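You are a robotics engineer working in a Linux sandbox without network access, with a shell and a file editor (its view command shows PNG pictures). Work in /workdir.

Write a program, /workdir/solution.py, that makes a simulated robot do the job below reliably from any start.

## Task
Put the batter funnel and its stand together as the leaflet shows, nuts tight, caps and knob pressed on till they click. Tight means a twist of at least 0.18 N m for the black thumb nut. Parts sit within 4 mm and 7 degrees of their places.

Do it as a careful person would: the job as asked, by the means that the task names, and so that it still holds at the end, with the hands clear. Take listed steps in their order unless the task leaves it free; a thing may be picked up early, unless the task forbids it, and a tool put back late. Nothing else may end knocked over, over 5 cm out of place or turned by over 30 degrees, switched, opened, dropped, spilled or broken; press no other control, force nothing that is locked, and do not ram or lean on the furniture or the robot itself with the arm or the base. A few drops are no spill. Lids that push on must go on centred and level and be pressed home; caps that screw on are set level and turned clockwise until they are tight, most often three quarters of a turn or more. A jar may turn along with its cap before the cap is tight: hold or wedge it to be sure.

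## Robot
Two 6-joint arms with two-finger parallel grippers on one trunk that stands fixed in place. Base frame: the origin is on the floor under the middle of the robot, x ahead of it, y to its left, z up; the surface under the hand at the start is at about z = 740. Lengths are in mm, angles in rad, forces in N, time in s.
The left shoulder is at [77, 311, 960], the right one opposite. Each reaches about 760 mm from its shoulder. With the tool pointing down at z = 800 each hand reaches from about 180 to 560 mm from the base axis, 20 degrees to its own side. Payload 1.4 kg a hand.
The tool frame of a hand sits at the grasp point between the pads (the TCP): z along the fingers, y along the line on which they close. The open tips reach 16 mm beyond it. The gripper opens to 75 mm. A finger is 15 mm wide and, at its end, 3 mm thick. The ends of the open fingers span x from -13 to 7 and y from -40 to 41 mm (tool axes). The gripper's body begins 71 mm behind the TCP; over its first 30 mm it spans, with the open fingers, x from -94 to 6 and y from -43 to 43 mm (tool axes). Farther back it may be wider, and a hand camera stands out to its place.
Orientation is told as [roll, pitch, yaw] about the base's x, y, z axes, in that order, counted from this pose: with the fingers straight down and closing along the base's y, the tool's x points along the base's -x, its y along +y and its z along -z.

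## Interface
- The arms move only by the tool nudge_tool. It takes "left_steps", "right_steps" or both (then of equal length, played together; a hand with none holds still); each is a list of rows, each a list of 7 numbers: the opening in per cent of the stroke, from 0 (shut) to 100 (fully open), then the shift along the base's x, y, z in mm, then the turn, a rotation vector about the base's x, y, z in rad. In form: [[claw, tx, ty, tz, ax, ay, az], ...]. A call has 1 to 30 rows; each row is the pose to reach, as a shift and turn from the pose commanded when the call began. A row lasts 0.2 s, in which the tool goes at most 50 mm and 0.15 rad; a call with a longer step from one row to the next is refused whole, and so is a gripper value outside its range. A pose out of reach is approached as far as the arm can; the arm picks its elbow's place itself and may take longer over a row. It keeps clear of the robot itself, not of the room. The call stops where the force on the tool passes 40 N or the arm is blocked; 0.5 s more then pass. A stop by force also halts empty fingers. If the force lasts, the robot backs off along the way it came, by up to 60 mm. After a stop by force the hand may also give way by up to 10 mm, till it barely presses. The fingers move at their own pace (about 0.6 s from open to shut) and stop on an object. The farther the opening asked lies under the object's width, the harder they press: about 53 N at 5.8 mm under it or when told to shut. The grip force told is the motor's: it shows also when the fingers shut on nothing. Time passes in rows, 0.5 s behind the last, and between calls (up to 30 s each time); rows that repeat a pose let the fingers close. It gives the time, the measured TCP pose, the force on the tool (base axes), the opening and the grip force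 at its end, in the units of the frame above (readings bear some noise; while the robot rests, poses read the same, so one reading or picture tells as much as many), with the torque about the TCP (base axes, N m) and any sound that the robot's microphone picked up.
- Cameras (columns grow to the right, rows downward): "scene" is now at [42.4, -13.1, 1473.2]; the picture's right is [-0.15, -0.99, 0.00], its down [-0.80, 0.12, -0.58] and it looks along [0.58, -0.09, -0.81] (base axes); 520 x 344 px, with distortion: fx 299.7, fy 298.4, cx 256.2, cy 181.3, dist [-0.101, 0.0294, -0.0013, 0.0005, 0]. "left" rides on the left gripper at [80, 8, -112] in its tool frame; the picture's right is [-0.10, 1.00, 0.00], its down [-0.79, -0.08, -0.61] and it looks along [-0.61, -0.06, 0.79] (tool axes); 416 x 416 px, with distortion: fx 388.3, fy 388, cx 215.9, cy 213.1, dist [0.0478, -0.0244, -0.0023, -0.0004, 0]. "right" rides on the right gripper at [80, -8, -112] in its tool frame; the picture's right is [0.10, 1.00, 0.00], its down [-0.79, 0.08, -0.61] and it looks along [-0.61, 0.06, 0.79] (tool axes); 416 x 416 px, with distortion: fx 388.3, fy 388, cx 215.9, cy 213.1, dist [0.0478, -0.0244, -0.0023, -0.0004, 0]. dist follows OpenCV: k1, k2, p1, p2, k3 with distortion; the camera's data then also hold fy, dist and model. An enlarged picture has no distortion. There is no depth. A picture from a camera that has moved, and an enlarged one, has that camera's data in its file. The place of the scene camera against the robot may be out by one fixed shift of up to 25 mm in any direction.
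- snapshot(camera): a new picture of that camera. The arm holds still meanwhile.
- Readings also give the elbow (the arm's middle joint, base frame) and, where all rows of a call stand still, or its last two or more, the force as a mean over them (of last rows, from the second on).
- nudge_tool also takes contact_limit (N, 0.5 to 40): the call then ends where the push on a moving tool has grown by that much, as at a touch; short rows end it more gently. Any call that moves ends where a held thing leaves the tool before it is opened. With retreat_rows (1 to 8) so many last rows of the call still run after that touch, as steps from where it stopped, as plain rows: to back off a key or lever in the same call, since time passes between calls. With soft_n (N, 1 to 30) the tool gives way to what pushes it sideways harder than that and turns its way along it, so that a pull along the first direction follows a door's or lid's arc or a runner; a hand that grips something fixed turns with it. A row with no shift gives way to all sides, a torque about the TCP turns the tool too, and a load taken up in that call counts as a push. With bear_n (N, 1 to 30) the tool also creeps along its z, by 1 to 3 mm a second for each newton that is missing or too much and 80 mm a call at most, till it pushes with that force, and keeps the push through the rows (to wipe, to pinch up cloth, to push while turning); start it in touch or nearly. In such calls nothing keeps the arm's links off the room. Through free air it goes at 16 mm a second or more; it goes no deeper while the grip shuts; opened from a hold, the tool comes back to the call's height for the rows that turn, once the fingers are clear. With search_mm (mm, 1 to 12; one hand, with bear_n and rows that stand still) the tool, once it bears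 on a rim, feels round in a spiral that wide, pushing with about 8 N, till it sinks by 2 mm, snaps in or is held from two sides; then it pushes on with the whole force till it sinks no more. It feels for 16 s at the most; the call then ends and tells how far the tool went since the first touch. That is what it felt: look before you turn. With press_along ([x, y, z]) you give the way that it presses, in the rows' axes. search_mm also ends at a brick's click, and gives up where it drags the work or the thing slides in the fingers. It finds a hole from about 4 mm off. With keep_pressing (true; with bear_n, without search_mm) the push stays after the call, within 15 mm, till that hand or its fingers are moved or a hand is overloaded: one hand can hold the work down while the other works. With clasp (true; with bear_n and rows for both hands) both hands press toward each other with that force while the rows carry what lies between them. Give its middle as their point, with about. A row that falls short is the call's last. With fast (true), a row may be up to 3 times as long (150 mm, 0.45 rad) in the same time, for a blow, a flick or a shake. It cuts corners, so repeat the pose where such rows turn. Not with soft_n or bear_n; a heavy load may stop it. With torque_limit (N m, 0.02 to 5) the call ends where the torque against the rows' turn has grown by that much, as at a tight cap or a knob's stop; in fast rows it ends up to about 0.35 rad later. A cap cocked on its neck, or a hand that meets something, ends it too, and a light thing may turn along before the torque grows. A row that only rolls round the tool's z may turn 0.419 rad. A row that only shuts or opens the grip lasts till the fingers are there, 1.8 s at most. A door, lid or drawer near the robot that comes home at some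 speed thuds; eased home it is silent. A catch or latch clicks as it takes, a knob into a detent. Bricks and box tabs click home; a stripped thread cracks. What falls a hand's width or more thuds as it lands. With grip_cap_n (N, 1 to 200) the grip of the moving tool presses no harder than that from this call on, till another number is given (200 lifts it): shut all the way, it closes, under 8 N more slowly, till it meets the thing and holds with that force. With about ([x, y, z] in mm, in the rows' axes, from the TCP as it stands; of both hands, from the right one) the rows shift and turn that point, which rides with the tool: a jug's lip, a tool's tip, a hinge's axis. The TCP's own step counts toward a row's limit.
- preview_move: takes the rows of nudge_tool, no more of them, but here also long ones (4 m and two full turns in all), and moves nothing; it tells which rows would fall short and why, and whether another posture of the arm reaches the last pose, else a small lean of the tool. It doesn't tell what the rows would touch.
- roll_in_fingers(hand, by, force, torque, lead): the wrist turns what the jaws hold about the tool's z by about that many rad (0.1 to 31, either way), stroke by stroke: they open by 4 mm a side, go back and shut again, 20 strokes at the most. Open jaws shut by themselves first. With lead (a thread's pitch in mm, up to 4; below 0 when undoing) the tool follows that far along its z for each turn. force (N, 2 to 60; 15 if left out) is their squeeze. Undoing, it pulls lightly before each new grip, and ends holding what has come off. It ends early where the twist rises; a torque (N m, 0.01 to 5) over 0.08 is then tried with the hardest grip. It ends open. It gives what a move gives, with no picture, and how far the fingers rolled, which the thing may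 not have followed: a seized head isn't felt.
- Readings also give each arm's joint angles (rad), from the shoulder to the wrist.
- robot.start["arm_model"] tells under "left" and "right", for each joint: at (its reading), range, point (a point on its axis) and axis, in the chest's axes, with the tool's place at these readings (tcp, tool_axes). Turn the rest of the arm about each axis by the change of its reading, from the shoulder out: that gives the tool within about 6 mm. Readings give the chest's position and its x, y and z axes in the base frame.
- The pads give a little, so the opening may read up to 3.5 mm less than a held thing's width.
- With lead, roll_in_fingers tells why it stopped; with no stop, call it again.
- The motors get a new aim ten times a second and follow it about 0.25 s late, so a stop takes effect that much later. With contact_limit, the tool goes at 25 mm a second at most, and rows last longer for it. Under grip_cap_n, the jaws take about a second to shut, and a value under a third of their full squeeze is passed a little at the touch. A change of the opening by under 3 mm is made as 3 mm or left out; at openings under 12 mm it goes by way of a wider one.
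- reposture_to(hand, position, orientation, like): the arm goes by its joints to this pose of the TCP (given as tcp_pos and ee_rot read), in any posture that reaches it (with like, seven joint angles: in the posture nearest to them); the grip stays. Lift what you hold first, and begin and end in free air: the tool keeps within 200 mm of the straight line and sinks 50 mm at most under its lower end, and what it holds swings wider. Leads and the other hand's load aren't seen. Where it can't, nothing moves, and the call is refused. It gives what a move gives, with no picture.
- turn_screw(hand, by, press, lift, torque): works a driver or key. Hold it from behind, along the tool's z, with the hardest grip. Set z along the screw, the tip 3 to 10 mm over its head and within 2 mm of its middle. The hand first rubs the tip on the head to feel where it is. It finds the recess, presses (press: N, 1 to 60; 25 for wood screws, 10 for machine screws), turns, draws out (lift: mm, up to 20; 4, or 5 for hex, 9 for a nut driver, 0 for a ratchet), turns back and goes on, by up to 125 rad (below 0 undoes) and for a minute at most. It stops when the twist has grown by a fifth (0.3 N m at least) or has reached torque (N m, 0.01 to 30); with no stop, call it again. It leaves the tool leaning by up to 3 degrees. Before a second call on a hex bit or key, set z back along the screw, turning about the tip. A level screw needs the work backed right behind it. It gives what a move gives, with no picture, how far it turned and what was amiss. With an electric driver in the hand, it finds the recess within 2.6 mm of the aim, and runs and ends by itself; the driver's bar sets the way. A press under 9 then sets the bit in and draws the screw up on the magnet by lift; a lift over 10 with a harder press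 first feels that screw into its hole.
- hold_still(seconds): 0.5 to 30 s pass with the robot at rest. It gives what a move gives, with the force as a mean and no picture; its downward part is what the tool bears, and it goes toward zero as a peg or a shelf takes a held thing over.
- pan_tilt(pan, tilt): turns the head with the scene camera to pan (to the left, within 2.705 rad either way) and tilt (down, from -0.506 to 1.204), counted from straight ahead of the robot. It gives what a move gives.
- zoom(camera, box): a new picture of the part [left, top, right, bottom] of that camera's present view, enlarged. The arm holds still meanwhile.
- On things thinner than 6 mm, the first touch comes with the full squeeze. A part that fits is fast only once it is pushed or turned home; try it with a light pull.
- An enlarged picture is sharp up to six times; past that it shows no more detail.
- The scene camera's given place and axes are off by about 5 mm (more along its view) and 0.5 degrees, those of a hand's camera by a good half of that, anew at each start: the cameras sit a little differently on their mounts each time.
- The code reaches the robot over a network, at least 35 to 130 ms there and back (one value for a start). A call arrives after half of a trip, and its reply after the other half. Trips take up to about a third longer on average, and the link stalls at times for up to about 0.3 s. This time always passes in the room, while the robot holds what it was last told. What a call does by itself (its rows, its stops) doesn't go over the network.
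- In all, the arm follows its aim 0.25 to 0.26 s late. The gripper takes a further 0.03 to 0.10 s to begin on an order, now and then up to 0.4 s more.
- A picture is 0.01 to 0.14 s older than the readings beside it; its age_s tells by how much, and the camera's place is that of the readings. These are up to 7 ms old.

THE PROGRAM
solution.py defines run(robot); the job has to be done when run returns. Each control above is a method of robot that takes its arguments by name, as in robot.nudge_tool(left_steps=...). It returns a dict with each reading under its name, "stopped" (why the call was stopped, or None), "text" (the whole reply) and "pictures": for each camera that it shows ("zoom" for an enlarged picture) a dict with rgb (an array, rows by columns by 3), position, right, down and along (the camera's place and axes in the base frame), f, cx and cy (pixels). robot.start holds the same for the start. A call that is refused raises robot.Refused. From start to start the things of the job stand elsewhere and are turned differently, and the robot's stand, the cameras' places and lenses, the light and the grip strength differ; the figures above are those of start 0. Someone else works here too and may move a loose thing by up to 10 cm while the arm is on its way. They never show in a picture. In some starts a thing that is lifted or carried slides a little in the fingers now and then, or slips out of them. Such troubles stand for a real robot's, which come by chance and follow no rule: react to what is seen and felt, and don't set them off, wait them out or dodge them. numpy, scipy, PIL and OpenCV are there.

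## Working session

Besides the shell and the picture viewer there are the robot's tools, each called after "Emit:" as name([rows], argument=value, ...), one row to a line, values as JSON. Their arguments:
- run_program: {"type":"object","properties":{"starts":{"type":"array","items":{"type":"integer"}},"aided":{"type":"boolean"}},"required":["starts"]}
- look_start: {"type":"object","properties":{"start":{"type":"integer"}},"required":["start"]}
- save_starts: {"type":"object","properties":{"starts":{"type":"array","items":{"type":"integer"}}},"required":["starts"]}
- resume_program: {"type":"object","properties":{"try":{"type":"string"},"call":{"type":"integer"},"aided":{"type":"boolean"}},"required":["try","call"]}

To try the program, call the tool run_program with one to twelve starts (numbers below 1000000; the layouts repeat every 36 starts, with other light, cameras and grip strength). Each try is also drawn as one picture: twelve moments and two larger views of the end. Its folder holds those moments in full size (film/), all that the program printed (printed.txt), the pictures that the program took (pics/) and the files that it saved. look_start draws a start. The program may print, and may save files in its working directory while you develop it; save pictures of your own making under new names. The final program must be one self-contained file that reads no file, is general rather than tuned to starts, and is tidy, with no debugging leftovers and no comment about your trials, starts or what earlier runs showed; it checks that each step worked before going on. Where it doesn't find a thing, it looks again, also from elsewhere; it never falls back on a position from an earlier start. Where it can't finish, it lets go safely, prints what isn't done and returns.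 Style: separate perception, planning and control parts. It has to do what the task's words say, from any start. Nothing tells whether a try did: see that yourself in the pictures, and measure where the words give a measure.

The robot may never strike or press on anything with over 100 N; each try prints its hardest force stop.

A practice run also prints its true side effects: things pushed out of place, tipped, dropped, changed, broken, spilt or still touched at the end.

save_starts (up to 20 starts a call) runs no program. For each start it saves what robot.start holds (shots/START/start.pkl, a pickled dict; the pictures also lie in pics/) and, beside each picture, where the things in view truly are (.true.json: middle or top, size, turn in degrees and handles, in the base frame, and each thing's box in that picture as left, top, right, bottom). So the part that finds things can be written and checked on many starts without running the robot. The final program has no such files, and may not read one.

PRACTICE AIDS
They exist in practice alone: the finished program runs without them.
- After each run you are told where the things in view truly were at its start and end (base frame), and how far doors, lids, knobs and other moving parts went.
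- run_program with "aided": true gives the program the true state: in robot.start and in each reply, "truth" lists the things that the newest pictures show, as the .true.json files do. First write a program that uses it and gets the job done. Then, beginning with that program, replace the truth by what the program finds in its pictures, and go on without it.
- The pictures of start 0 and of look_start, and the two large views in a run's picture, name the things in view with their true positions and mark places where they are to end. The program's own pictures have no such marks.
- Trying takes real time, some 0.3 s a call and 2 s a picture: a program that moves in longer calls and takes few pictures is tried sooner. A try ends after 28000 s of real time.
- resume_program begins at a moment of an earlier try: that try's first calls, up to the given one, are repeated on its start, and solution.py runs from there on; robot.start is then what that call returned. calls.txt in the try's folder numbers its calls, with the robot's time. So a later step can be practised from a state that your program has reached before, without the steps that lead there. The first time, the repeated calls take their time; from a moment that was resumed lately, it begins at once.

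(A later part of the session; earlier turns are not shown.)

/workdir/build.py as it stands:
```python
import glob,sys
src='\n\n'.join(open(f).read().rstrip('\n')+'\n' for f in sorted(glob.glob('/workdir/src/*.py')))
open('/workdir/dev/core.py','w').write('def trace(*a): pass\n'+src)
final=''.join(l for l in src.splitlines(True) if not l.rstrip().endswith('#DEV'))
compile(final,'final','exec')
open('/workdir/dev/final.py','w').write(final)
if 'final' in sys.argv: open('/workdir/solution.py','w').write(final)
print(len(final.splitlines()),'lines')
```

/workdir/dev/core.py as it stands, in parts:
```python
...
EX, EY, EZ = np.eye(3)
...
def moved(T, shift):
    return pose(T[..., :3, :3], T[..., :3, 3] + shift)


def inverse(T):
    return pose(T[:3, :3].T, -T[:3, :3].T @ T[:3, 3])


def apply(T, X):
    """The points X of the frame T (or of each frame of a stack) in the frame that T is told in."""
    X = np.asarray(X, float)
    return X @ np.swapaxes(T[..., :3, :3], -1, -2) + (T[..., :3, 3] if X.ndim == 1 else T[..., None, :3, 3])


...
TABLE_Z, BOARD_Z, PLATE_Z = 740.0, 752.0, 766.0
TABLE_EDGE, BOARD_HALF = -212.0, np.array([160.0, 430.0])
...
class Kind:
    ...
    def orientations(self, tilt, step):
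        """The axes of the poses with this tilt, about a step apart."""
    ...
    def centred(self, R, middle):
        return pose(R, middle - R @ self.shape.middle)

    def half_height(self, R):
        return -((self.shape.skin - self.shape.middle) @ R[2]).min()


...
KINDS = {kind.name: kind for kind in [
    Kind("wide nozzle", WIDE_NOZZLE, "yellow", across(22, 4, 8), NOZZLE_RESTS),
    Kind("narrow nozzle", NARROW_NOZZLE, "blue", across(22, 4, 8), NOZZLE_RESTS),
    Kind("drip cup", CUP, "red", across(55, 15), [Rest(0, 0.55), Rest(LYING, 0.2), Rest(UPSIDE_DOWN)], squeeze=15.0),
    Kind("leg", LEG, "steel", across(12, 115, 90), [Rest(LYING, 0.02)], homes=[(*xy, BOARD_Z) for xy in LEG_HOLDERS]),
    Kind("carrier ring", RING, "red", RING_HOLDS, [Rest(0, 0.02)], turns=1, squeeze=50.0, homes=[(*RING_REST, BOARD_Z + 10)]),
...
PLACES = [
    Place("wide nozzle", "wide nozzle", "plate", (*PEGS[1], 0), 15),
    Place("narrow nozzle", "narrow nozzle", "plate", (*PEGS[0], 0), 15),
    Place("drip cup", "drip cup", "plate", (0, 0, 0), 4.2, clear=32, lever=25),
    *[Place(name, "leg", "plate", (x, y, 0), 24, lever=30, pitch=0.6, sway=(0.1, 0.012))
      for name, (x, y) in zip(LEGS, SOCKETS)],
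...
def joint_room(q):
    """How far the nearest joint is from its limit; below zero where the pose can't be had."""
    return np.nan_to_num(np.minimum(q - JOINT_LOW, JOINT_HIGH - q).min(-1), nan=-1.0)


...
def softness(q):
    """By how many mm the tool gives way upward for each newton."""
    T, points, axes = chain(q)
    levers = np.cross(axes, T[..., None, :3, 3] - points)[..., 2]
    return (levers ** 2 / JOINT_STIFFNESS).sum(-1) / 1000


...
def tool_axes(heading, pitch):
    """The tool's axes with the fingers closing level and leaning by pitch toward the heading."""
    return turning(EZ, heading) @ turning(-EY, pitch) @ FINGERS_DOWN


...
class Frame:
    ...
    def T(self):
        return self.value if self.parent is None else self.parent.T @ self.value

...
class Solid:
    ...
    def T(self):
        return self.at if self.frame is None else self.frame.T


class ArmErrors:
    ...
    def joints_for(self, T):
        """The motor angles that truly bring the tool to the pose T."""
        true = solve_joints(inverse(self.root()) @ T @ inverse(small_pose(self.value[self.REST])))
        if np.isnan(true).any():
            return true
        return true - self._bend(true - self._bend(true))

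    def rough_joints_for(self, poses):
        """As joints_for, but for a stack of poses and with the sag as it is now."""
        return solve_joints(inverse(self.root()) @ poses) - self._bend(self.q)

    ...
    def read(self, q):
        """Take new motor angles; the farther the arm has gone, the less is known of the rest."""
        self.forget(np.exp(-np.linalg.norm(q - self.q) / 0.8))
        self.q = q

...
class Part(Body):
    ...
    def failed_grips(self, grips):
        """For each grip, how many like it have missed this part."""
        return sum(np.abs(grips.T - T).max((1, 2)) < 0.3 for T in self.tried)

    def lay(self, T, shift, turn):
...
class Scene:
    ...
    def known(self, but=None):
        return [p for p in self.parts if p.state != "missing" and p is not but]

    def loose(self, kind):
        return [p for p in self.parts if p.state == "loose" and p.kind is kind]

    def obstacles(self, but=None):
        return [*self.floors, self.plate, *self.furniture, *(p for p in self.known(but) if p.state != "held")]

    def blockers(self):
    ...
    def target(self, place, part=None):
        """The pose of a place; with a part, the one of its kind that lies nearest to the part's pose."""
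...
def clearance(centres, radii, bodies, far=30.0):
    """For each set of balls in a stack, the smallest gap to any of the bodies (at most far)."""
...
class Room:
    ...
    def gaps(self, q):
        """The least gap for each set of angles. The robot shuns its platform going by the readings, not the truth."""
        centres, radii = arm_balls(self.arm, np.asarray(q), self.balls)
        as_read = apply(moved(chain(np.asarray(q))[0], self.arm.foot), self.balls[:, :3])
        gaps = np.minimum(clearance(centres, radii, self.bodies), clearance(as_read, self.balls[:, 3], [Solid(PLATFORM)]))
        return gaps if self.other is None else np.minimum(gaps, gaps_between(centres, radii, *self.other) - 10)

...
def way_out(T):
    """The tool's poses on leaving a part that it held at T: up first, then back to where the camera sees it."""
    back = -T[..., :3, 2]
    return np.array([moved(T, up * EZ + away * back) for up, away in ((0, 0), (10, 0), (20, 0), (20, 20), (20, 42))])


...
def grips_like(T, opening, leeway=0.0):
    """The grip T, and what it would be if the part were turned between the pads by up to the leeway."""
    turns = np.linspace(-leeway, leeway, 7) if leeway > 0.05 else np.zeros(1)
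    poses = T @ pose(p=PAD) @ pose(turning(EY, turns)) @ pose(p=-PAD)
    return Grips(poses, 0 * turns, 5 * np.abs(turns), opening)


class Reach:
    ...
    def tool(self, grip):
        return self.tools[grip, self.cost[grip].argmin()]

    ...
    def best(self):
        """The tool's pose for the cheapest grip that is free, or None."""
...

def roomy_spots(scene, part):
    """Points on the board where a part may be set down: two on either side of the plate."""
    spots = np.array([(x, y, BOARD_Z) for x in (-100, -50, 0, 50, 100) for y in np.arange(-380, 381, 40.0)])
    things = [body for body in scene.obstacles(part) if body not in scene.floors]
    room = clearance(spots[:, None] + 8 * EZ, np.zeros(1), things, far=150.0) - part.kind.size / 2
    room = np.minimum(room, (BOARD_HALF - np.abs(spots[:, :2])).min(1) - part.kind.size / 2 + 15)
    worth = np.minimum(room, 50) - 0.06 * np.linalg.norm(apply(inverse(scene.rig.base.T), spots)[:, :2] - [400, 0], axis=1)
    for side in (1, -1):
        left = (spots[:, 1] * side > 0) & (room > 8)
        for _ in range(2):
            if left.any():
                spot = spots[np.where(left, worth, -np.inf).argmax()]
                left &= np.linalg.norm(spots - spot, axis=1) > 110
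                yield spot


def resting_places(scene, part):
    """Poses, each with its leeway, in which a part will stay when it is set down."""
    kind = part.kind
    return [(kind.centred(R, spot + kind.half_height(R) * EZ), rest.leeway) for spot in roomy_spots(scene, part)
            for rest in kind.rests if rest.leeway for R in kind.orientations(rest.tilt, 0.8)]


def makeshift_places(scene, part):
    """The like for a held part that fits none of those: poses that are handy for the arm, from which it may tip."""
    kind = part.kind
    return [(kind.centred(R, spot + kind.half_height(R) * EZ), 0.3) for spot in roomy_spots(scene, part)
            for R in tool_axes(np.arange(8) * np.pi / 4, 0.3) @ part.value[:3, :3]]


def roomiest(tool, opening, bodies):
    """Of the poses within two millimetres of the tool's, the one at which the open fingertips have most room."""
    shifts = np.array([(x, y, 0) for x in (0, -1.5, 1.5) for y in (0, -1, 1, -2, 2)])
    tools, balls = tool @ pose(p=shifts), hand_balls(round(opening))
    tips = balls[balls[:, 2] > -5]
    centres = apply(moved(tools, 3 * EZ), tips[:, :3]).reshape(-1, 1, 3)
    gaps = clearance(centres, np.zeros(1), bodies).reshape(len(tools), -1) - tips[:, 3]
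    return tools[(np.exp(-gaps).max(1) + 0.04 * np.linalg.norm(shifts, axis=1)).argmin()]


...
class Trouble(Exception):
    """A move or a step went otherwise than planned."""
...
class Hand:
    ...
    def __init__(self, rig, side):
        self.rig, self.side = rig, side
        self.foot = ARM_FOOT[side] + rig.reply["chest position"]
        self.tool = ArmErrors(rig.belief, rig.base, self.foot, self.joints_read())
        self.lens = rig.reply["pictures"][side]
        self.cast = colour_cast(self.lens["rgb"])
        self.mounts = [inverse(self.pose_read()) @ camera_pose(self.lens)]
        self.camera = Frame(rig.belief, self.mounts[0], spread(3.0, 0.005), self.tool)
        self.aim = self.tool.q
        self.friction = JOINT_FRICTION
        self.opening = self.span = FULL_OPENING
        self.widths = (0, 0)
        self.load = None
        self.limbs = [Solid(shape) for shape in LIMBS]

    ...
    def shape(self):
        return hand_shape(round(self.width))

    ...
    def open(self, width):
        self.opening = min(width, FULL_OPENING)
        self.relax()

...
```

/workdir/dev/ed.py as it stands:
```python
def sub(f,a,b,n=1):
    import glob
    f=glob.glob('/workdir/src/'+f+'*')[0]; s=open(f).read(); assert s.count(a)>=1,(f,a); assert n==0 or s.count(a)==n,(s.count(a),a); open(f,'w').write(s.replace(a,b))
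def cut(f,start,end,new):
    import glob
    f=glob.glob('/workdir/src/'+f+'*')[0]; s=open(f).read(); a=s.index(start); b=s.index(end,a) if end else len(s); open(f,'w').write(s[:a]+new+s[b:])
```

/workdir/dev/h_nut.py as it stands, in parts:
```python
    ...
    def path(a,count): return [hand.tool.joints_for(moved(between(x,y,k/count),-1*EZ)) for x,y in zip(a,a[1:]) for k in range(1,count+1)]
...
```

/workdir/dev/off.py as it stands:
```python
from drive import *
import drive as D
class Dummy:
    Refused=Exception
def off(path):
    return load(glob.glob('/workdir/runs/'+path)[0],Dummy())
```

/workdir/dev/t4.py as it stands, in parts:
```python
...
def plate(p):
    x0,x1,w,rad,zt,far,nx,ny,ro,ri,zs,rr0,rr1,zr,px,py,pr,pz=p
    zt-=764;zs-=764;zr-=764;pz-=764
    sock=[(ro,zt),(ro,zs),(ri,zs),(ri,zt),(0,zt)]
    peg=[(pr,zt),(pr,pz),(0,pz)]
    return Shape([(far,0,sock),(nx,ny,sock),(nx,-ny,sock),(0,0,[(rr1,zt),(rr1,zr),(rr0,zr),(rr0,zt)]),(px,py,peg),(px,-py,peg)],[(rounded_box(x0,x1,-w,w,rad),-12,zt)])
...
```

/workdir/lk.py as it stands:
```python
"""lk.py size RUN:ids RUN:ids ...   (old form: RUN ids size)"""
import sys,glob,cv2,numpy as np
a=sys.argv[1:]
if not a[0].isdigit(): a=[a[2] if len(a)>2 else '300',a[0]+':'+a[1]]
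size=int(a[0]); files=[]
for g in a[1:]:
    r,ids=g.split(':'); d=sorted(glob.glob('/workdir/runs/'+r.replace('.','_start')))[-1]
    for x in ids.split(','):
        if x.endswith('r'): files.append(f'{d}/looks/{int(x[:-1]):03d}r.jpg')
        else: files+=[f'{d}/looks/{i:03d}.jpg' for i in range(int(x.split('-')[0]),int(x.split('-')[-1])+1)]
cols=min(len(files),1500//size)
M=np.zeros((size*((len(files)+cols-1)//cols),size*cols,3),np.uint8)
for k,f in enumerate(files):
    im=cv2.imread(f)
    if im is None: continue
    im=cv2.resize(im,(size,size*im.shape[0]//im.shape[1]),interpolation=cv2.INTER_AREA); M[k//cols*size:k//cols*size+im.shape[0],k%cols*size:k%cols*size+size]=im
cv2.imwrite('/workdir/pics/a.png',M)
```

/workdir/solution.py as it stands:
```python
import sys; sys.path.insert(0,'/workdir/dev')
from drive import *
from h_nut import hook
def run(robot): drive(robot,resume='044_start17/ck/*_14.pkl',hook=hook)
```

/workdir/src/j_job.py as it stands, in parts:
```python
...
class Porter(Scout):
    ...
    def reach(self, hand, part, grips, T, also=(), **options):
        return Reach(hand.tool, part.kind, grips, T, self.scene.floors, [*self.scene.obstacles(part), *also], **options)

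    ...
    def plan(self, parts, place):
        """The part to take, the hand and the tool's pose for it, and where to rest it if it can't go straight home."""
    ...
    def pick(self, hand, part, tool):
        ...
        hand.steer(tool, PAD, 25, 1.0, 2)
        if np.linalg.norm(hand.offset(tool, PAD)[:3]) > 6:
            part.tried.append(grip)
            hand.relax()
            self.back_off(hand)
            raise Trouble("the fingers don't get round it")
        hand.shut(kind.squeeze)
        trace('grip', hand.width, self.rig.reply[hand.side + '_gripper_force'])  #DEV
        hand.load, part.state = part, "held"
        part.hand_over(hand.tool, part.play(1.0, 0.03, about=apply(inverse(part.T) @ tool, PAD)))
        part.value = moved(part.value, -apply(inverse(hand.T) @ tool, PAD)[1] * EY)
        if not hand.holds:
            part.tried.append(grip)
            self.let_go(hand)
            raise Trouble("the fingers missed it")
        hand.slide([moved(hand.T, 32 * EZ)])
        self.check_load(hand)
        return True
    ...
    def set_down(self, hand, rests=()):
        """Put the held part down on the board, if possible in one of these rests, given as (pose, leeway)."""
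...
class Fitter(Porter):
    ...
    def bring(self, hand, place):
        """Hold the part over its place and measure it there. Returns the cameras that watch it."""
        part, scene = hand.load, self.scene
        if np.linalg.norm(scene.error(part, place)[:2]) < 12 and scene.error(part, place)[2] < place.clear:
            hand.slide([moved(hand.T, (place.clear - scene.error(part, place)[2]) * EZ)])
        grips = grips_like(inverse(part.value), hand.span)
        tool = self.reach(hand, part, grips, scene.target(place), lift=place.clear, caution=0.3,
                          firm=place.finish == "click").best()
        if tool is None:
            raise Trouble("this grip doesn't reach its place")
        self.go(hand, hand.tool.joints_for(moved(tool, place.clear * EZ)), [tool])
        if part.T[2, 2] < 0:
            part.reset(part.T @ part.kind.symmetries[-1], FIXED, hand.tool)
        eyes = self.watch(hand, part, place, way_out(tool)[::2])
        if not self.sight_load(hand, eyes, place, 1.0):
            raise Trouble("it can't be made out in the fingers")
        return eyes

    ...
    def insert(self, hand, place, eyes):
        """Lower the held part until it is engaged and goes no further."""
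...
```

```bash
cd /workdir && ls runs/044_start10 runs/044_start10/film; cat dev/drive.py
```

```text
runs/044_start10:
calls.txt
ck
film
film.png
log.txt
looks
pics
printed.txt
solution.py

runs/044_start10/film:
00_0s.png
01_26s.png
02_66s.png
03_106s.png
04_148s.png
05_208s.png
06_297s.png
07_414s.png
08_570s.png
09_669s.png
10_781s.png
11_909s.png
"""dev driver: logging, checkpoints, truth-fed survey"""
import core, pickle, time, os, glob, sys, traceback
from tools import *
STATE=dict(n=0,looks=0,follow=[],job=None,t0=time.time(),truth={})
def log(*a):
    j=STATE['job']; t=j.rig.reply['time_s'] if j else 0
    with open('log.txt','a') as f: print(f"[{STATE['n']} {t:.0f}s]",*a,file=f)
class Wrap:
    def __init__(s,r): s.r=r; s.start=r.start; s.Refused=r.Refused
    def __getattr__(s,name):
        def f(**k):
            rep=getattr(s.r,name)(**k); STATE['n']+=1
            if rep.get('stopped'): log('STOPPED',rep['stopped'])
            odd=[l for l in rep['text'].splitlines() if name not in('zoom','snapshot') and not l.startswith(('time_s','left_','right_','chest','head','left joints','right joints','stops so'))]
            odd=[l for l in odd if 'stopped' not in l]
            if odd: log('TEXT',' | '.join(odd)[:300])
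            if 'truth' in rep: STATE['last_truth']=rep['truth']
            return rep
        return f
def name_of(b): return b.kind.name if hasattr(b,'kind') else [k for k,v in vars(core).items() if v is b.shape][0]
def trace(tag,*a):
    if tag=='follow': STATE['follow'].append(a); return
    if tag=='look':
        pic,bodies,blockers,fit=a; k=STATE['looks']=STATE['looks']+1; os.makedirs('looks',exist_ok=True)
        side=[h.side for h in STATE['job'].rig.hands if h.camera is pic.camera]
        B=pic.camera.belief; saved=B.save(); before=[inverse(pic.camera.T)@b.T for b in bodies]
        if fit.change is not None: B.restore(saved,fit.change)
        pic.T=pic.camera.T; rgb=pic.rgb; pic.rgb=bright(rgb); im=overlay(pic,bodies,blockers,px=7); pic.rgb=rgb
        if side: pickle.dump((dict(freeze(pic),rgb=cv2.imencode('.png',pic.rgb)[1]),[(name_of(b),b.T) for b in bodies],[(name_of(b),b.T) for b in blockers if hasattr(b,'kind') and b not in bodies],[(h.T,round(h.width)) for h in STATE['job'].rig.hands]),open(f'looks/{k:03d}.fit','wb'))
        mv=[np.linalg.norm(apply(inverse(pic.T)@b.T,b.shape.middle)-apply(o,b.shape.middle)) for b,o in zip(bodies,before)]
        B.restore(saved); pic.T=pic.camera.T
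        im=np.ascontiguousarray(im[::-1,::-1] if side else im); cv2.putText(im,f"{k} {fit.score:.2f}",(4,20),0,.6,(255,255,0),2); save_img(f'looks/{k:03d}.jpg',im)
        log(f'look {k}',side[0][0] if side else 'head',f'{fit.score:.2f} s{fit.surprise:.1f}',*[f"{name_of(b)}:{fit.score_of(b):.2f}/{len(fit.hits.get(b,()))}/{m:.1f}" for b,m in zip(bodies,mv)]); return
    if tag=='identify':
        pic,rated,canvas=a; rated=[(g.search,g) for g in rated]; S,best=max(rated,key=lambda p:p[1].merit,default=(None,None)); k=STATE['looks']=STATE['looks']+1; os.makedirs('looks',exist_ok=True)
        side=[h.side for h in STATE['job'].rig.hands if h.camera is pic.camera]; im=bright(pic.rgb); where=(); found=best is not None and best.sure
        tilt=lambda T: round(np.degrees(np.arccos(T[2,2].clip(-1,1))))
        if best is not None and best.fitted is not None:
            rgb=pic.rgb; pic.rgb=im; im=overlay(pic,[Solid(S.kind.shape,at=best.fitted)],S.scene.blockers(),px=7); pic.rgb=rgb; where=(apply(best.fitted,S.kind.shape.middle),)
        name=S.kind.name if S else '-'
        im=np.ascontiguousarray(im[::-1,::-1] if side else im); cv2.putText(im,f"{k} {name} {'' if found else 'NO'}",(4,20),0,.6,(255,255,0),2); save_img(f'looks/{k:03d}.jpg',im)
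        gs=sorted([(s,g) for s,g in rated if g.fitted is not None],key=lambda p:-p[1].merit)
        STATE.setdefault('rated',[]).append((k,[(s.kind.name,apply(g.fitted,s.kind.shape.middle),tilt(g.fitted),*g.notes,g.sure,g.merit) for s,g in gs]))
        if side or STATE.get('keep'): pickle.dump((freeze(pic),[(s.kind.name,g.fitted,g.merit) for s,g in gs],STATE.get('last_truth')),open(f'looks/{k:03d}.pkl','wb'))
        rival=[(s,g) for s,g in gs if s is not gs[0][0] or (abs if s.kind.flips else float)(g.fitted[:3,2]@gs[0][1].fitted[:3,2])<.8][:1]
        if gs and S.kind.colour!='steel':
            row=[canvas.tones*(.6+.4*canvas.free[:,None])]
            for s_,g in gs[:1]+rival:
                canvas.compare(s_.kind,g.fitted); layers,used,pred,shown=canvas.last; d=canvas.blurred(canvas.backdrop*~shown[:,None]); d[used]+=pred; row.append(d)
            row=np.hstack([cv2.resize(np.uint8(np.clip(r*1.2,0,255)).reshape(canvas.side,canvas.side,3),(166,166),interpolation=cv2.INTER_CUBIC)[::-1 if side else 1,::-1 if side else 1] for r in (row+[0*row[0]])[:3]])
            cv2.putText(row,f"{k} "+' '.join(f"{s_.kind.name[-3:]}{tilt(g.fitted)}:{g.merit:.0f}" for s_,g in gs[:1]+rival),(4,16),0,.5,(255,0,0),1); save_img(f'looks/{k:03d}r.jpg',row)
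        log(f'ident {k}',side[0][0] if side else 'head',name,'OK' if found else 'no',*where,*[f"[{s.kind.name[-3:]} {tilt(g.fitted)} e{g.notes[0]:.2f} c{g.notes[1]:.2f} g{g.notes[2]:.2f} m{g.merit:.4g}]" for s,g in gs[:1]+rival]); return
    if tag=='TROUBLE': checkpoint(STATE['job'],'t')
    log(tag,*[round(float(v),2) if isinstance(v,(float,np.floating)) else v for v in a])
core.trace=trace
SHARED={id(v):('g',k) for k,v in vars(core).items() if isinstance(v,Shape)}; SHARED.update({id(v):('k',k) for k,v in KINDS.items()}); SHARED.update({id(v):('p',k) for k,v in enumerate(PLACES)})
class P(pickle.Pickler):
    def persistent_id(s,o): return ('r',0) if isinstance(o,Wrap) else SHARED.get(id(o))
def checkpoint(job,tag):
    os.makedirs('ck',exist_ok=True); job.rig.reply={k:v for k,v in job.rig.reply.items() if k!='pictures'}
    with open(f"ck/{STATE['n']:04d}_{tag}.pkl",'wb') as f: P(f).dump((job,STATE['n'],STATE['looks']))
    log('CHECKPOINT',tag,f"real {time.time()-STATE['t0']:.0f} cpu {time.process_time():.0f}")
def load(path,robot):
    class U(pickle.Unpickler):
        def persistent_load(s,i): return robot if i[0]=='r' else {'g':vars(core),'k':KINDS,'p':PLACES}[i[0]][i[1]]
    job,STATE['n'],STATE['looks']=U(open(path,'rb')).load()
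    if not hasattr(job,'done'):
        job.done=[p for p in PLACES if p.name in getattr(job.scene,'fitted',())]; job.rig.clicked=False
        for h in job.rig.hands: h.limbs=[Solid(s) for s in LIMBS]
    for h in job.rig.hands: h.__dict__.setdefault('span',75.); h.__dict__.setdefault('widths',(0,0))
    job.rig.__dict__.setdefault('popped',0)
    return job
def drive(robot,resume=None,stop=None,hook=None,skip=(),tries=3):
    core.ATTEMPTS=tries
    robot=Wrap(robot)
    try:
        if robot.start['time_s']>0:
            paths=[p for r in resume.split() for p in glob.glob('/workdir/runs/'+r)]
            def misfit(p):
                r=load(p,robot).rig.reply; return abs(r['time_s']-robot.start['time_s'])/10+sum(np.abs(np.subtract(r[k],robot.start[k])).sum() for k in('left_tcp_pos','right_tcp_pos'))
            path=min(paths,key=misfit); job=STATE['job']=load(path,robot); log('RESUMED',path)
        else:
            job=STATE['job']=Job(robot); job.prepare(); log('MISSING',[p.kind.name for p in job.scene.parts if p.state=='missing']); checkpoint(job,'p')
        if not job.done and 'p' not in skip: job.clear_site()
        if hook: return hook(job)
        for k,place in enumerate(PLACES[:stop]):
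            if place not in job.done and k not in skip:
                checkpoint(job,str(k)); log('=====',place.name)
                try: job.complete(place)
                except Trouble:
                    if k>2: raise
                    log('TROUBLE GAVE UP',place.name); job.recover(False)
                if job.rig.popped: log('MEND'); job.mend()
        checkpoint(job,'end'); job.finish(); print('done')
    except Exception:
        log(traceback.format_exc()); print('failed')
```

```bash
cd /workdir && python3 - <<'E'
import sys; sys.path.insert(0,'dev')
from ed import *
cut('h_','def roomy_spots','def makeshift_places','''def roomy_spots(scene, part):
    """Points on the board where a part may be set down: two on either side of the plate."""
    spots = np.array([(x, y, BOARD_Z) for x in (-100, -50, 0, 50, 100) for y in np.arange(-380, 381, 40.0)])
    girth = np.median(part.shape.high - part.shape.low)
    room = clearance(spots[:, None] + 8 * EZ, np.zeros(1), scene.things(part), far=150.0) - girth / 2
    room = np.minimum(room, (BOARD_HALF - np.abs(spots[:, :2])).min(1) - part.kind.size / 2 + 15)
    worth = np.minimum(room, 50) - 0.06 * np.linalg.norm(apply(inverse(scene.rig.base.T), spots)[:, :2] - [400, 0], axis=1)
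    for side in (1, -1):
        left = (spots[:, 1] * side > 0) & (room > 8)
        for _ in range(2):
            if left.any():
                spot = spots[np.where(left, worth, -np.inf).argmax()]
                left &= np.linalg.norm(spots - spot, axis=1) > 110
                yield spot


def laid_out(scene, part, rests):
    """The free poses on the roomy spots of a part that lies in these ways, given as (axes, leeway)."""
    kind, skin = part.kind, part.shape.skin[::len(part.shape.skin) // 150 + 1]
    poses = [(kind.centred(R, spot + kind.half_height(R) * EZ), leeway) for spot in roomy_spots(scene, part)
             for R, leeway in rests]
    return [(T, leeway) for T, leeway in poses
            if clearance(apply(T, skin)[None], np.zeros(len(skin)), scene.things(part)) > 7]


def resting_places(scene, part):
    """Poses, each with its leeway, in which a part will stay when it is set down."""
    return laid_out(scene, part, [(R, rest.leeway) for rest in part.kind.rests if rest.leeway
                                  for R in part.kind.orientations(rest.tilt, 0.8)])


''')
cut('h_','def makeshift_places','def roomiest','''def makeshift_places(scene, part):
    """The like for a held part that fits none of those: poses that are handy for the arm, from which it may tip."""
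    return laid_out(scene, part, [(R, 0.3) for R in tool_axes(np.arange(8) * np.pi / 4, 0.3) @ part.value[:3, :3]])


''')
sub('g_','''    def obstacles(self, but=None):
        return [*self.floors, self.plate, *self.furniture, *(p for p in self.known(but) if p.state != "held")]
''','''    def things(self, but=None):
        return [self.plate, *self.furniture, *(p for p in self.known(but) if p.state != "held")]

    def obstacles(self, but=None):
        return self.floors + self.things(but)
''')
E
python3 build.py; cd dev; cat > t40.py <<'E'
from t15 import *
job=off('044_start10/ck/0871*'); part=job.scene.loose(KINDS['bridge'])[0]
print([ (apply(T,part.shape.middle).round().tolist(), np.degrees(np.arctan2(T[1,0],T[0,0])).round()) for T,l in resting_places(job.scene,part)])
t=time.time(); p=job.plan([part],PLACES[13]); print(time.time()-t, p and (p[1].side,p[3]))
print(open('log.txt').read())
E
timeout 500 python3 t40.py; rm -f log.txt; sed -n 262,284p ../src/j_job.py
```

```text
2959 lines
[([0.0, 180.0, 765.0], np.float64(90.0)), ([0.0, 180.0, 765.0], np.float64(135.0)), ([50.0, 300.0, 765.0], np.float64(0.0)), ([0.0, -180.0, 765.0], np.float64(45.0)), ([0.0, -180.0, 765.0], np.float64(90.0)), ([0.0, -180.0, 765.0], np.float64(135.0)), ([-50.0, -300.0, 765.0], np.float64(0.0)), ([-50.0, -300.0, 765.0], np.float64(90.0)), ([-50.0, -300.0, 765.0], np.float64(135.0))]
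0.246140718460083 ('right', [(array([[   0.,   -1.,    0.,    0.],
       [   1.,    0.,    0., -180.],
       [   0.,    0.,    1.,  752.],
       [   0.,    0.,    0.,    1.]]), 0.02)])
[871 0s] plan bridge right 14.68 10.0 14.0 1.0 False [ -46.4 -310.3  765.4] 0.0

        hand.slide([moved(hand.T, 32 * EZ)])
        self.check_load(hand)
        return True

    def check_load(self, hand, slack=1.0):
        """Measure how the held part sits in the fingers; it may have slid or turned between the pads."""
        part = hand.load
        part.loosen(part.slip(hand, slack))
        if hand.holds:
            return self.scene.look(hand, [part], part.corners, 12, part.slip(hand, 4.0)).accept(0.4)
        raise Trouble("it has slipped out of the fingers")

    def landings(self, hand, rests):
        """Poses of the held part and of the tool for setting it down, the best first."""
        part = hand.load
        for options in (rests, resting_places(self.scene, part), makeshift_places(self.scene, part)):
            reaches = [self.reach(hand, part, grips_like(inverse(part.value), hand.span, leeway), moved(T, drop * EZ),
                                  extra=drop, caution=0.3) for T, leeway in options for drop in (0, 3, 7)]
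            for reach in sorted(reaches, key=lambda reach: reach.least.min()):
                if reach.best() is not None:
                    yield reach.part_pose, reach.best()

    def set_down(self, hand, rests=()):
```

```bash
cd /workdir && grep -E "=====|TROUBLE|plan|set down|grip |jolt" runs/044_start42/log.txt | cut -c1-130 | awk -F'[][ ]' '$2>400 && $2<720 || $2>1090 && $2<1200'; echo; grep -E "=====|TROUBLE|plan|set down|grip |jolt" runs/044_start9/log.txt | cut -c1-130 | awk -F'[][ ]' '$2>1100 && $2<1330'; grep -B3 -A3 -E "doesn't reach" runs/044_start12/log.txt | cut -c1-130 | head -20
```

```text
[402 432s] plan carrier ring left 7.05 20.0 14.0 1.0 True [-21.4 310.  785.4] 0.0
[415 449s] grip 11.6 54.7
[440 471s] ===== cap on the far leg
[447 471s] plan cap left 14.45 30.0 14.0 1.0 True [159.1 151.9 758.8] 0.0
[455 488s] grip 17.0 55.1
[457 489s] TROUBLE cap on the far leg this grip doesn't reach its place
[457 489s] TROUBLE cap on the far leg this grip doesn't reach its place
[458 493s] set down cap [ 50.  300.  758.9] 0.0 0
[472 500s] plan cap left 14.54 31.0 14.0 1.0 True [ 48.4 298.8 758.7] 1.0
[483 512s] grip 17.0 54.7
[485 514s] TROUBLE cap on the far leg this grip doesn't reach its place
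[485 514s] TROUBLE cap on the far leg this grip doesn't reach its place
[486 515s] set down cap [ 50.  300.  758.9] 0.0 0
[502 524s] plan cap left 14.51 31.0 14.0 1.0 True [ 48.4 299.1 758.7] 1.0
[514 537s] grip 17.0 54.6
[516 539s] TROUBLE cap on the far leg this grip doesn't reach its place
[516 539s] TROUBLE cap on the far leg this grip doesn't reach its place
[517 540s] set down cap [ 50.  300.  758.9] 0.0 0
[531 547s] plan cap left 14.43 31.0 14.0 1.0 True [ 52.5 298.9 758.9] 1.0
[539 556s] grip 17.0 54.9
[563 587s] ===== cap on the left leg
[569 587s] plan cap right 16.35 16.0 14.0 1.0 True [-95.  177.2 761. ] 86.0
[588 614s] grip 17.0 54.7
[601 632s] jolt 0.6 0.99
[614 649s] ===== cap on the right leg
[619 649s] plan cap left 21.91 29.0 14.0 1.0 False [-195.4  238.5  746.8] 179.0
[629 668s] grip 16.7 55.2
[632 676s] set down cap [-100.  -180.   760.9] 90.0 1
[646 685s] plan cap right 12.44 1.0 14.0 1.0 True [-100.  -180.   760.6] 90.0
[660 708s] grip 16.7 54.8
[667 724s] jolt 0.48 0.98
[694 754s] ===== funnel
[698 754s] plan funnel right 6.58 29.0 14.0 1.0 True [  64.6 -359.8  815.2] 1.0
[706 768s] grip 2.4 55.1
[1138 1394s] ===== right thumb nut
[1140 1394s] plan thumb nut right 7.68 22.0 14.0 1.0 True [-153.3 -353.8  759.9] 2.0
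[1154 1410s] grip 24.1 55.2
[1156 1412s] jolt 0.57 0.69
[1156 1412s] TROUBLE right thumb nut this grip doesn't reach its place
[1156 1412s] TROUBLE right thumb nut this grip doesn't reach its place
[1157 1416s] set down thumb nut [ -50. -180.  759.] 0.0 0
[1158 1416s] jolt 0.59 0.72
[1166 1424s] plan thumb nut right 7.66 21.0 14.0 1.0 True [ -46.4 -180.6  759.2] 2.0
[1174 1433s] grip 24.5 55.1

[1150 1523s] TROUBLE left thumb nut it doesn't go in
[1151 1528s] set down thumb nut [  50. -180.  759.] 0.0 0
[1251 1670s] plan thumb nut right 7.73 31.0 14.0 1.0 True [  50.4 -180.7  759.1] 1.0
[1255 1683s] jolt 0.4 0.59
[1260 1688s] grip 24.4 52.5
[1262 1689s] TROUBLE left thumb nut this grip doesn't reach its place
[1262 1689s] TROUBLE left thumb nut this grip doesn't reach its place
[652 890s] grip 53.8 11.7
[654 891s] look 351 l 0.82 s0.2 drip cup:0.82/453/0.3
[654 891s] CHECKPOINT t real 1409 cpu 375
[654 891s] TROUBLE drip cup this grip doesn't reach its place
[654 891s] CHECKPOINT t real 1409 cpu 375
[654 891s] TROUBLE drip cup this grip doesn't reach its place
[655 894s] set down drip cup [-50.  140.  762.9] 0.0 0
[656 894s] look 352 l 0.73 s0.1 drip cup:0.73/454/0.1
[659 897s] steer left [-0.2  0.3  1.9 14.1  2.  -0.3] 2
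```

```bash
cd /workdir/dev; cat > t41.py <<'E'
from t15 import *
for ck,k in (('044_start42/ck/0457*',7),('044_start42/ck/0485*',7),('044_start42/ck/1156*',15),('044_start9/ck/1262*',14),('044_start12/ck/0654*',2)):
    job=off(ck); hand=[h for h in job.rig.hands if h.load][0]; part=hand.load; place=PLACES[k]
    G=inverse(part.value)
    print(ck,hand.side,'pitch',np.degrees(np.arccos(-G[2,2])).round(1),'y tilt',np.degrees(np.arcsin(G[2,1])).round(1),'part tilt now',np.degrees(np.arccos(part.T[2,2])).round(1), 'pad', apply(part.value,part.shape.middle))
    grips=grips_like(G,hand.span)
    for firm in {False,place.finish=='click'}:
        r=job.reach(hand,part,grips,job.scene.target(place),lift=place.clear,caution=.3,firm=firm)
        q=hand.tool.rough_joints_for(r.tools[0]); q2=hand.tool.rough_joints_for(way_out(r.tools[0]))
        ok=np.isfinite(r.cost[0])
        print('  firm',firm,'n',ok.sum(),'room',joint_room(q)[joint_room(q)>0].round(2),'soft',softness(q[joint_room(q)>0]).round(1))
        if ok.any(): print('   wayroom',joint_room(q2)[:,ok].min(0).round(2),'gaps',r.room.gaps(np.nan_to_num(q2[:,ok]).reshape(-1,6)).reshape(5,-1).round(1))
E
timeout 500 python3 t41.py; rm -f log.txt
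```

```text
044_start42/ck/0457* left pitch 27.5 y tilt 0.8 part tilt now 2.9 pad [-0.7  0.1 12.7]
  firm False n 0 room [0.1 0.1] soft [5.  5.1]
  firm True n 0 room [0.1 0.1] soft [5.  5.1]
044_start42/ck/0485* left pitch 26.8 y tilt -0.6 part tilt now 3.1 pad [ 2.6  0.1 12.2]
  firm False n 0 room [] soft []
  firm True n 0 room [] soft []
044_start42/ck/1156* right pitch 17.0 y tilt 0.8 part tilt now 2.2 pad [ 2.6 -0.1  9. ]
  firm False n 12 room [0.2 0.3 0.4 0.4 0.5 0.5 0.5 0.5 0.5 0.4 0.3 0.2 0.1 0.  0.1] soft [2.9 2.9 3.  3.1 3.1 3.1 3.2 3.1 3.1 3.  3.  2.9 2.8 2.8 2.8]
   wayroom [-0.1  0.   0.1  0.2  0.3  0.3  0.3  0.3  0.2  0.1  0.  -0.1] gaps [[-1.5 -1.5 -1.5 -1.5 -1.5 -1.5 -1.5 -1.5 -1.5 -1.5 -1.3 -1.5]
 [ 8.1  8.2  8.2  8.2  8.2  8.2  8.2  8.2  8.2  8.1  8.1  8.1]
 [13.1 13.1 13.1 13.1 13.1 13.1 13.1 13.1 13.1 13.2 13.2 13.2]
 [29.4 29.4 29.4 29.4 29.4 29.4 29.4 29.4 29.4 29.4 29.4 29.4]
 [30.  30.  30.  30.  30.  30.  30.  30.  30.  30.  30.  30. ]]
044_start9/ck/1262* right pitch 29.6 y tilt 0.2 part tilt now 0.4 pad [ 1.7 -0.  10.3]
  firm False n 6 room [0.3 0.5 0.6 0.6 0.6 0.6 0.4 0.1] soft [4.4 4.7 4.9 5.  5.  4.8 4.6 4.3]
   wayroom [0.2 0.4 0.5 0.4 0.3 0.1] gaps [[-1.  -1.1 -1.1 -1.2 -1.3 -1.2]
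 [ 8.8  8.9  8.9  8.8  8.7  8.7]
 [13.7 13.7 13.7 13.7 13.6 13.6]
 [29.6 29.6 29.5 29.5 29.5 29.5]
 [30.  30.  30.  30.  30.  30. ]]
044_start12/ck/0654* left pitch 19.8 y tilt 0.2 part tilt now 0.3 pad [-0.9 -0.  10.3]
  firm False n 13 room [0.8 0.8 0.7 0.6 0.4 0.2 0.  0.2 0.3 0.5 0.6 0.7 0.8 0.8 0.8] soft [3.9 3.9 3.8 3.7 3.7 3.7 3.7 3.8 3.8 3.8 3.9 3.9 4.  4.  3.9]
   wayroom [ 0.7  0.7  0.6  0.4  0.2 -1.   0.1  0.3  0.5  0.6  0.7  0.8  0.8] gaps [[-1.2 -1.2 -1.2 -1.2 -1.2 -1.2 -1.2 -1.2 -1.2 -1.2 -1.2 -1.2 -1.2]
 [ 8.8  8.8  8.8  8.8  8.8  8.8  8.8  8.8  8.8  8.8  8.8  8.8  8.8]
 [18.8 18.8 18.8 18.8 18.8 18.8 18.8 18.8 18.8 18.8 18.8 18.8 18.8]
 [30.  30.  30.  30.  30.  30.  30.  30.  30.  30.  30.  30.  30. ]
 [30.  30.  30.  30.  30.  30.  30.  30.  30.  30.  30.  30.  30. ]]
```

```bash
cd /workdir && python3 - <<'E'
import sys; sys.path.insert(0,'dev')
from ed import *
sub('g_','''        """For each grip, how many like it have missed this part."""
        return sum(np.abs(grips.T - T).max((1, 2)) < 0.3 for T in self.tried)
''','''        """For each grip, how often it or another one at the same angle has failed on this part."""
        return sum(0.5 * (np.abs(grips.T - T)[:, :3, :size].max((1, 2)) < 0.1) for T in self.tried for size in (3, 3, 4))
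''')
sub('j_','''        hand.load, part.state = part, "held"
''','''        hand.load, hand.grip, part.state = part, grip, "held"
''')
sub('i_','''        self.load = None
''','''        self.load = self.grip = None
''')
sub('j_','''        grips = grips_like(inverse(part.value), hand.span)
        tool = self.reach(hand, part, grips, scene.target(place), lift=place.clear, caution=0.3,
                          firm=place.finish == "click").best()
        if tool is None:
            raise Trouble("this grip doesn't reach its place")
        self.go(hand, hand.tool.joints_for(moved(tool, place.clear * EZ)), [tool])
''','''        grips, low = grips_like(inverse(part.value), hand.span), place.stop + 1.5
        tool = self.reach(hand, part, grips, moved(scene.target(place), low * EZ), lift=place.clear - low, caution=0.3,
                          firm=place.finish == "click").best()
        if tool is None:
            part.tried.append(hand.grip)
            self.set_down(hand)
            raise Trouble("this grip doesn't reach its place")
        self.go(hand, hand.tool.joints_for(moved(tool, (place.clear - low) * EZ)), [tool])
''')
E
awk -F'[][ ]' '$2>930' runs/044_start12/log.txt | grep -vE "steer|CHECKPOINT" | sed -n '/===== funnel/,$p' | cut -c1-170 | head -75
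```

```text
[996 1233s] ===== funnel
[997 1233s] look 490 head 0.75 s0.3 PLATE:0.90/500/0.0 BOARD:0.32/171/0.0
[998 1233s] look 491 head 0.00 s0.0 funnel:0.00/0/0.0
[999 1233s] look 492 head 0.58 s0.5 valve rod:0.58/131/0.2
[1000 1233s] look 493 head 0.00 s0.0 bridge:0.00/0/0.0
[1000 1233s] plan funnel right 6.82 40.0 14.0 1.0 True [  63.9 -311.4  815. ] 0.0
[1002 1238s] ident 494 r funnel OK [  64.9 -313.9  814.8] [nel 1 e0.83 c0.67 g0.33 m0.8607]
[1004 1240s] look 495 r 0.67 s5.3 funnel:0.67/249/2.0
[1008 1244s] grip 3.1 50.3
[1010 1245s] look 496 r 0.77 s1.9 funnel:0.77/235/3.6
[1012 1250s] STOPPED stopped in row 6 (right hand): the held thing left the tool; the commanded pose is now the measured one
[1012 1253s] TROUBLE funnel stopped in row 6 (right hand): the held thing left the tool; the commanded pose is now the measured one
[1016 1256s] look 497 head 0.73 s0.4 PLATE:0.91/500/0.0 BOARD:0.35/223/0.1
[1017 1256s] look 498 head 0.45 s0.7 valve rod:0.45/202/0.7
[1018 1256s] look 499 head 0.46 s2.9 bridge:0.46/383/3.6
[1020 1260s] look 500 head 0.73 s0.5 PLATE:0.90/499/0.0 BOARD:0.33/223/0.1
[1021 1260s] look 501 head 0.50 s0.3 valve rod:0.50/194/0.5
[1022 1260s] look 502 head 0.66 s0.6 spring:0.66/85/0.1
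[1023 1260s] look 503 head 0.45 s1.2 bridge:0.45/375/1.0
[1024 1260s] look 504 head 0.56 s2.1 thumb nut:0.56/198/2.0
[1025 1260s] look 505 head 0.85 s0.2 knob:0.85/81/0.1
[1026 1260s] ident 506 head funnel no [  70.1 -311.9  814.1] [nel 0 e0.24 c0.00 g0.91 m0.2376]
[1042 1260s] ident 507 head funnel OK [-148.9 -274.6  815.2] [nel 1 e0.55 c0.49 g0.97 m0.554] [nel 60 e0.57 c0.35 g0.97 m0.5482]
[1043 1260s] ident 508 head funnel no [-163.  -192.1  778.5] [nel 61 e0.48 c0.20 g1.04 m0.4587] [nel 0 e0.34 c0.16 g0.99 m0.3433]
[1044 1260s] ident 509 head thumb nut no [ -76.2 -522.4  747. ] [nut 1 e0.52 c0.39 g4.45 m3546] [nut 91 e0.50 c0.43 g4.16 m3197]
[1045 1260s] ident 510 head thumb nut no [-109.2 -442.1  753. ] [nut 125 e0.46 c0.30 g2.39 m1707] [nut 0 e0.45 c0.15 g2.03 m1488]
[1046 1260s] ident 511 head thumb nut OK [ 151.5 -306.1  759.1] [nut 0 e0.84 c0.89 g3.62 m3456] [nut 179 e0.56 c0.82 g3.01 m2583]
[1046 1260s] plan funnel right 6.77 40.0 14.0 1.0 True [-148.9 -274.6  815.1] 1.0
[1048 1284s] ident 512 r funnel OK [-152.7 -273.1  807.5] [nel 2 e0.47 c0.20 g0.24 m0.4882]
[1052 1288s] look 513 r 0.34 s3.9 funnel:0.34/239/6.0
[1059 1294s] grip 0.0 38.3
[1062 1298s] TROUBLE funnel the fingers missed it
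[1063 1298s] look 514 head 0.74 s0.3 PLATE:0.90/499/0.0 BOARD:0.36/222/0.0
[1064 1298s] look 515 head 0.59 s4.0 funnel:0.59/220/4.9
[1065 1298s] look 516 head 0.52 s0.2 valve rod:0.52/194/0.2
[1066 1298s] look 517 head 0.00 s0.0 bridge:0.00/0/0.0
[1066 1298s] plan funnel right 6.76 39.0 14.0 1.0 True [-145.1 -274.5  807.8] 1.0
[1068 1300s] ident 518 r funnel no [-144.4 -271.6  807.9] [nel 5 e0.35 c0.25 g0.32 m0.3661]
[1068 1300s] TROUBLE funnel it isn't where it was seen
[1069 1300s] look 519 head 0.74 s0.3 PLATE:0.90/499/0.0 BOARD:0.36/222/0.0
[1070 1300s] look 520 head 0.50 s0.5 valve rod:0.50/196/0.7
[1071 1300s] look 521 head 0.46 s2.6 bridge:0.46/47/2.3
[1073 1303s] look 522 head 0.73 s0.4 PLATE:0.90/499/0.0 BOARD:0.34/222/0.0
[1074 1303s] look 523 head 0.50 s0.3 valve rod:0.50/195/0.2
[1075 1303s] look 524 head 0.65 s0.5 spring:0.65/85/0.1
[1076 1303s] look 525 head 0.48 s3.9 bridge:0.48/378/6.3
[1077 1303s] look 526 head 0.47 s3.4 thumb nut:0.47/199/3.4
[1078 1303s] look 527 head 0.82 s0.3 thumb nut:0.82/172/0.2
[1079 1303s] look 528 head 0.89 s0.1 knob:0.89/81/0.1
[1080 1303s] ident 529 head funnel no [  71.3 -308.7  813.5] [nel 1 e0.23 c0.03 g0.91 m0.2305]
[1096 1303s] ident 530 head funnel OK [-134.2 -275.6  790.7] [nel 57 e0.59 c0.56 g0.99 m0.5664] [nel 1 e0.53 c0.31 g0.97 m0.5279]
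[1097 1303s] ident 531 head funnel no [-159.8 -192.5  777.1] [nel 60 e0.44 c0.07 g0.99 m0.4188] [nel 63 e0.37 c0.15 g0.99 m0.3506]
[1097 1303s] plan funnel right 6.77 17.0 14.0 1.0 True [-134.2 -275.6  790.7] 57.0
[1099 1322s] ident 532 r funnel no [-140.8 -271.6  794.3] [nel 62 e0.36 c0.00 g0.43 m0.3705]
[1099 1322s] TROUBLE funnel it isn't where it was seen
[1100 1322s] look 533 head 0.72 s0.4 PLATE:0.90/499/0.0 BOARD:0.30/223/0.1
[1101 1322s] look 534 head 0.50 s0.3 valve rod:0.50/194/0.4
[1102 1322s] look 535 head 0.44 s0.5 bridge:0.44/373/0.2
[1104 1325s] look 536 head 0.73 s0.4 PLATE:0.91/499/0.0 BOARD:0.32/223/0.0
[1105 1325s] look 537 head 0.49 s0.3 valve rod:0.49/202/0.1
[1106 1325s] look 538 head 0.66 s0.5 spring:0.66/85/0.1
[1107 1325s] look 539 head 0.45 s0.3 bridge:0.45/378/0.1
[1108 1325s] look 540 head 0.49 s0.4 thumb nut:0.49/198/0.3
[1109 1325s] look 541 head 0.81 s0.1 thumb nut:0.81/170/0.1
[1110 1325s] look 542 head 0.86 s0.2 knob:0.86/81/0.1
[1111 1325s] ident 543 head funnel no [  71.1 -309.4  813.7] [nel 1 e0.21 c0.00 g0.92 m0.2096]
[1127 1325s] ident 544 head funnel OK [-141.3 -278.9  795.8] [nel 58 e0.61 c0.48 g0.97 m0.5896] [nel 2 e0.58 c0.40 g0.97 m0.5758]
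[1128 1325s] ident 545 head funnel no [-162.5 -196.   781.4] [nel 61 e0.47 c0.12 g1.01 m0.4515] [nel 61 e0.38 c0.26 g1.01 m0.3616]
[1128 1325s] plan funnel right 6.75 18.0 14.0 1.0 True [-141.3 -278.9  795.7] 58.0
[1130 1344s] ident 546 r funnel no [-145.9 -281.3  792. ] [nel 63 e0.30 c0.24 g0.49 m0.3118]
[1130 1344s] TROUBLE funnel it isn't where it was seen
[1131 1344s] look 547 head 0.71 s0.4 PLATE:0.90/499/0.0 BOARD:0.28/224/0.0
[1132 1344s] look 548 head 0.52 s0.3 valve rod:0.52/202/0.1
[1133 1344s] look 549 head 0.50 s0.8 bridge:0.50/356/0.5
[1135 1347s] look 550 head 0.72 s0.3 PLATE:0.91/499/0.0 BOARD:0.32/224/0.0
```

```bash
cd /workdir && grep -H -E "TROUBLE.*(left the tool|slipped)" runs/*/log.txt | cut -c1-120; for r in 034 036 041 044; do for f in runs/${r}_*/log.txt; do grep -c "\] grip " $f; done | tr '\n' ' '; echo; done; python3 lk.py 370 044.12:496,507,508,512,513,530,532,544
```

```text
runs/034_start15/log.txt:[291 256s] TROUBLE wide nozzle stopped in row 19 (right hand): the held thing left the tool; th
runs/036_start3/log.txt:[967 1168s] TROUBLE left thumb nut stopped in row 24 (left hand): the held thing left the tool; 
runs/044_start12/log.txt:[1012 1253s] TROUBLE funnel stopped in row 6 (right hand): the held thing left the tool; the co
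runs/044_start42/log.txt:[810 878s] TROUBLE spring stopped in row 3 (right hand): the held thing left the tool; the comm
runs/044_start9/log.txt:[863 1078s] TROUBLE left thumb nut stopped in row 30 (left hand): the held thing left the tool; 
runs/044_start9/log.txt:[883 1125s] TROUBLE left thumb nut stopped in row 20 (left hand): the held thing left the tool; 
runs/044_start9/log.txt:[898 1159s] TROUBLE left thumb nut stopped in row 4 (left hand): the held thing left the tool; t
11 4 4 14 1 12 4 4 4 5 9 19 
18 18 18 19 6 21 17 18 11 19 9 14 
3 
14 8 15 17 18 18 19 24 21 23 19 17 
```

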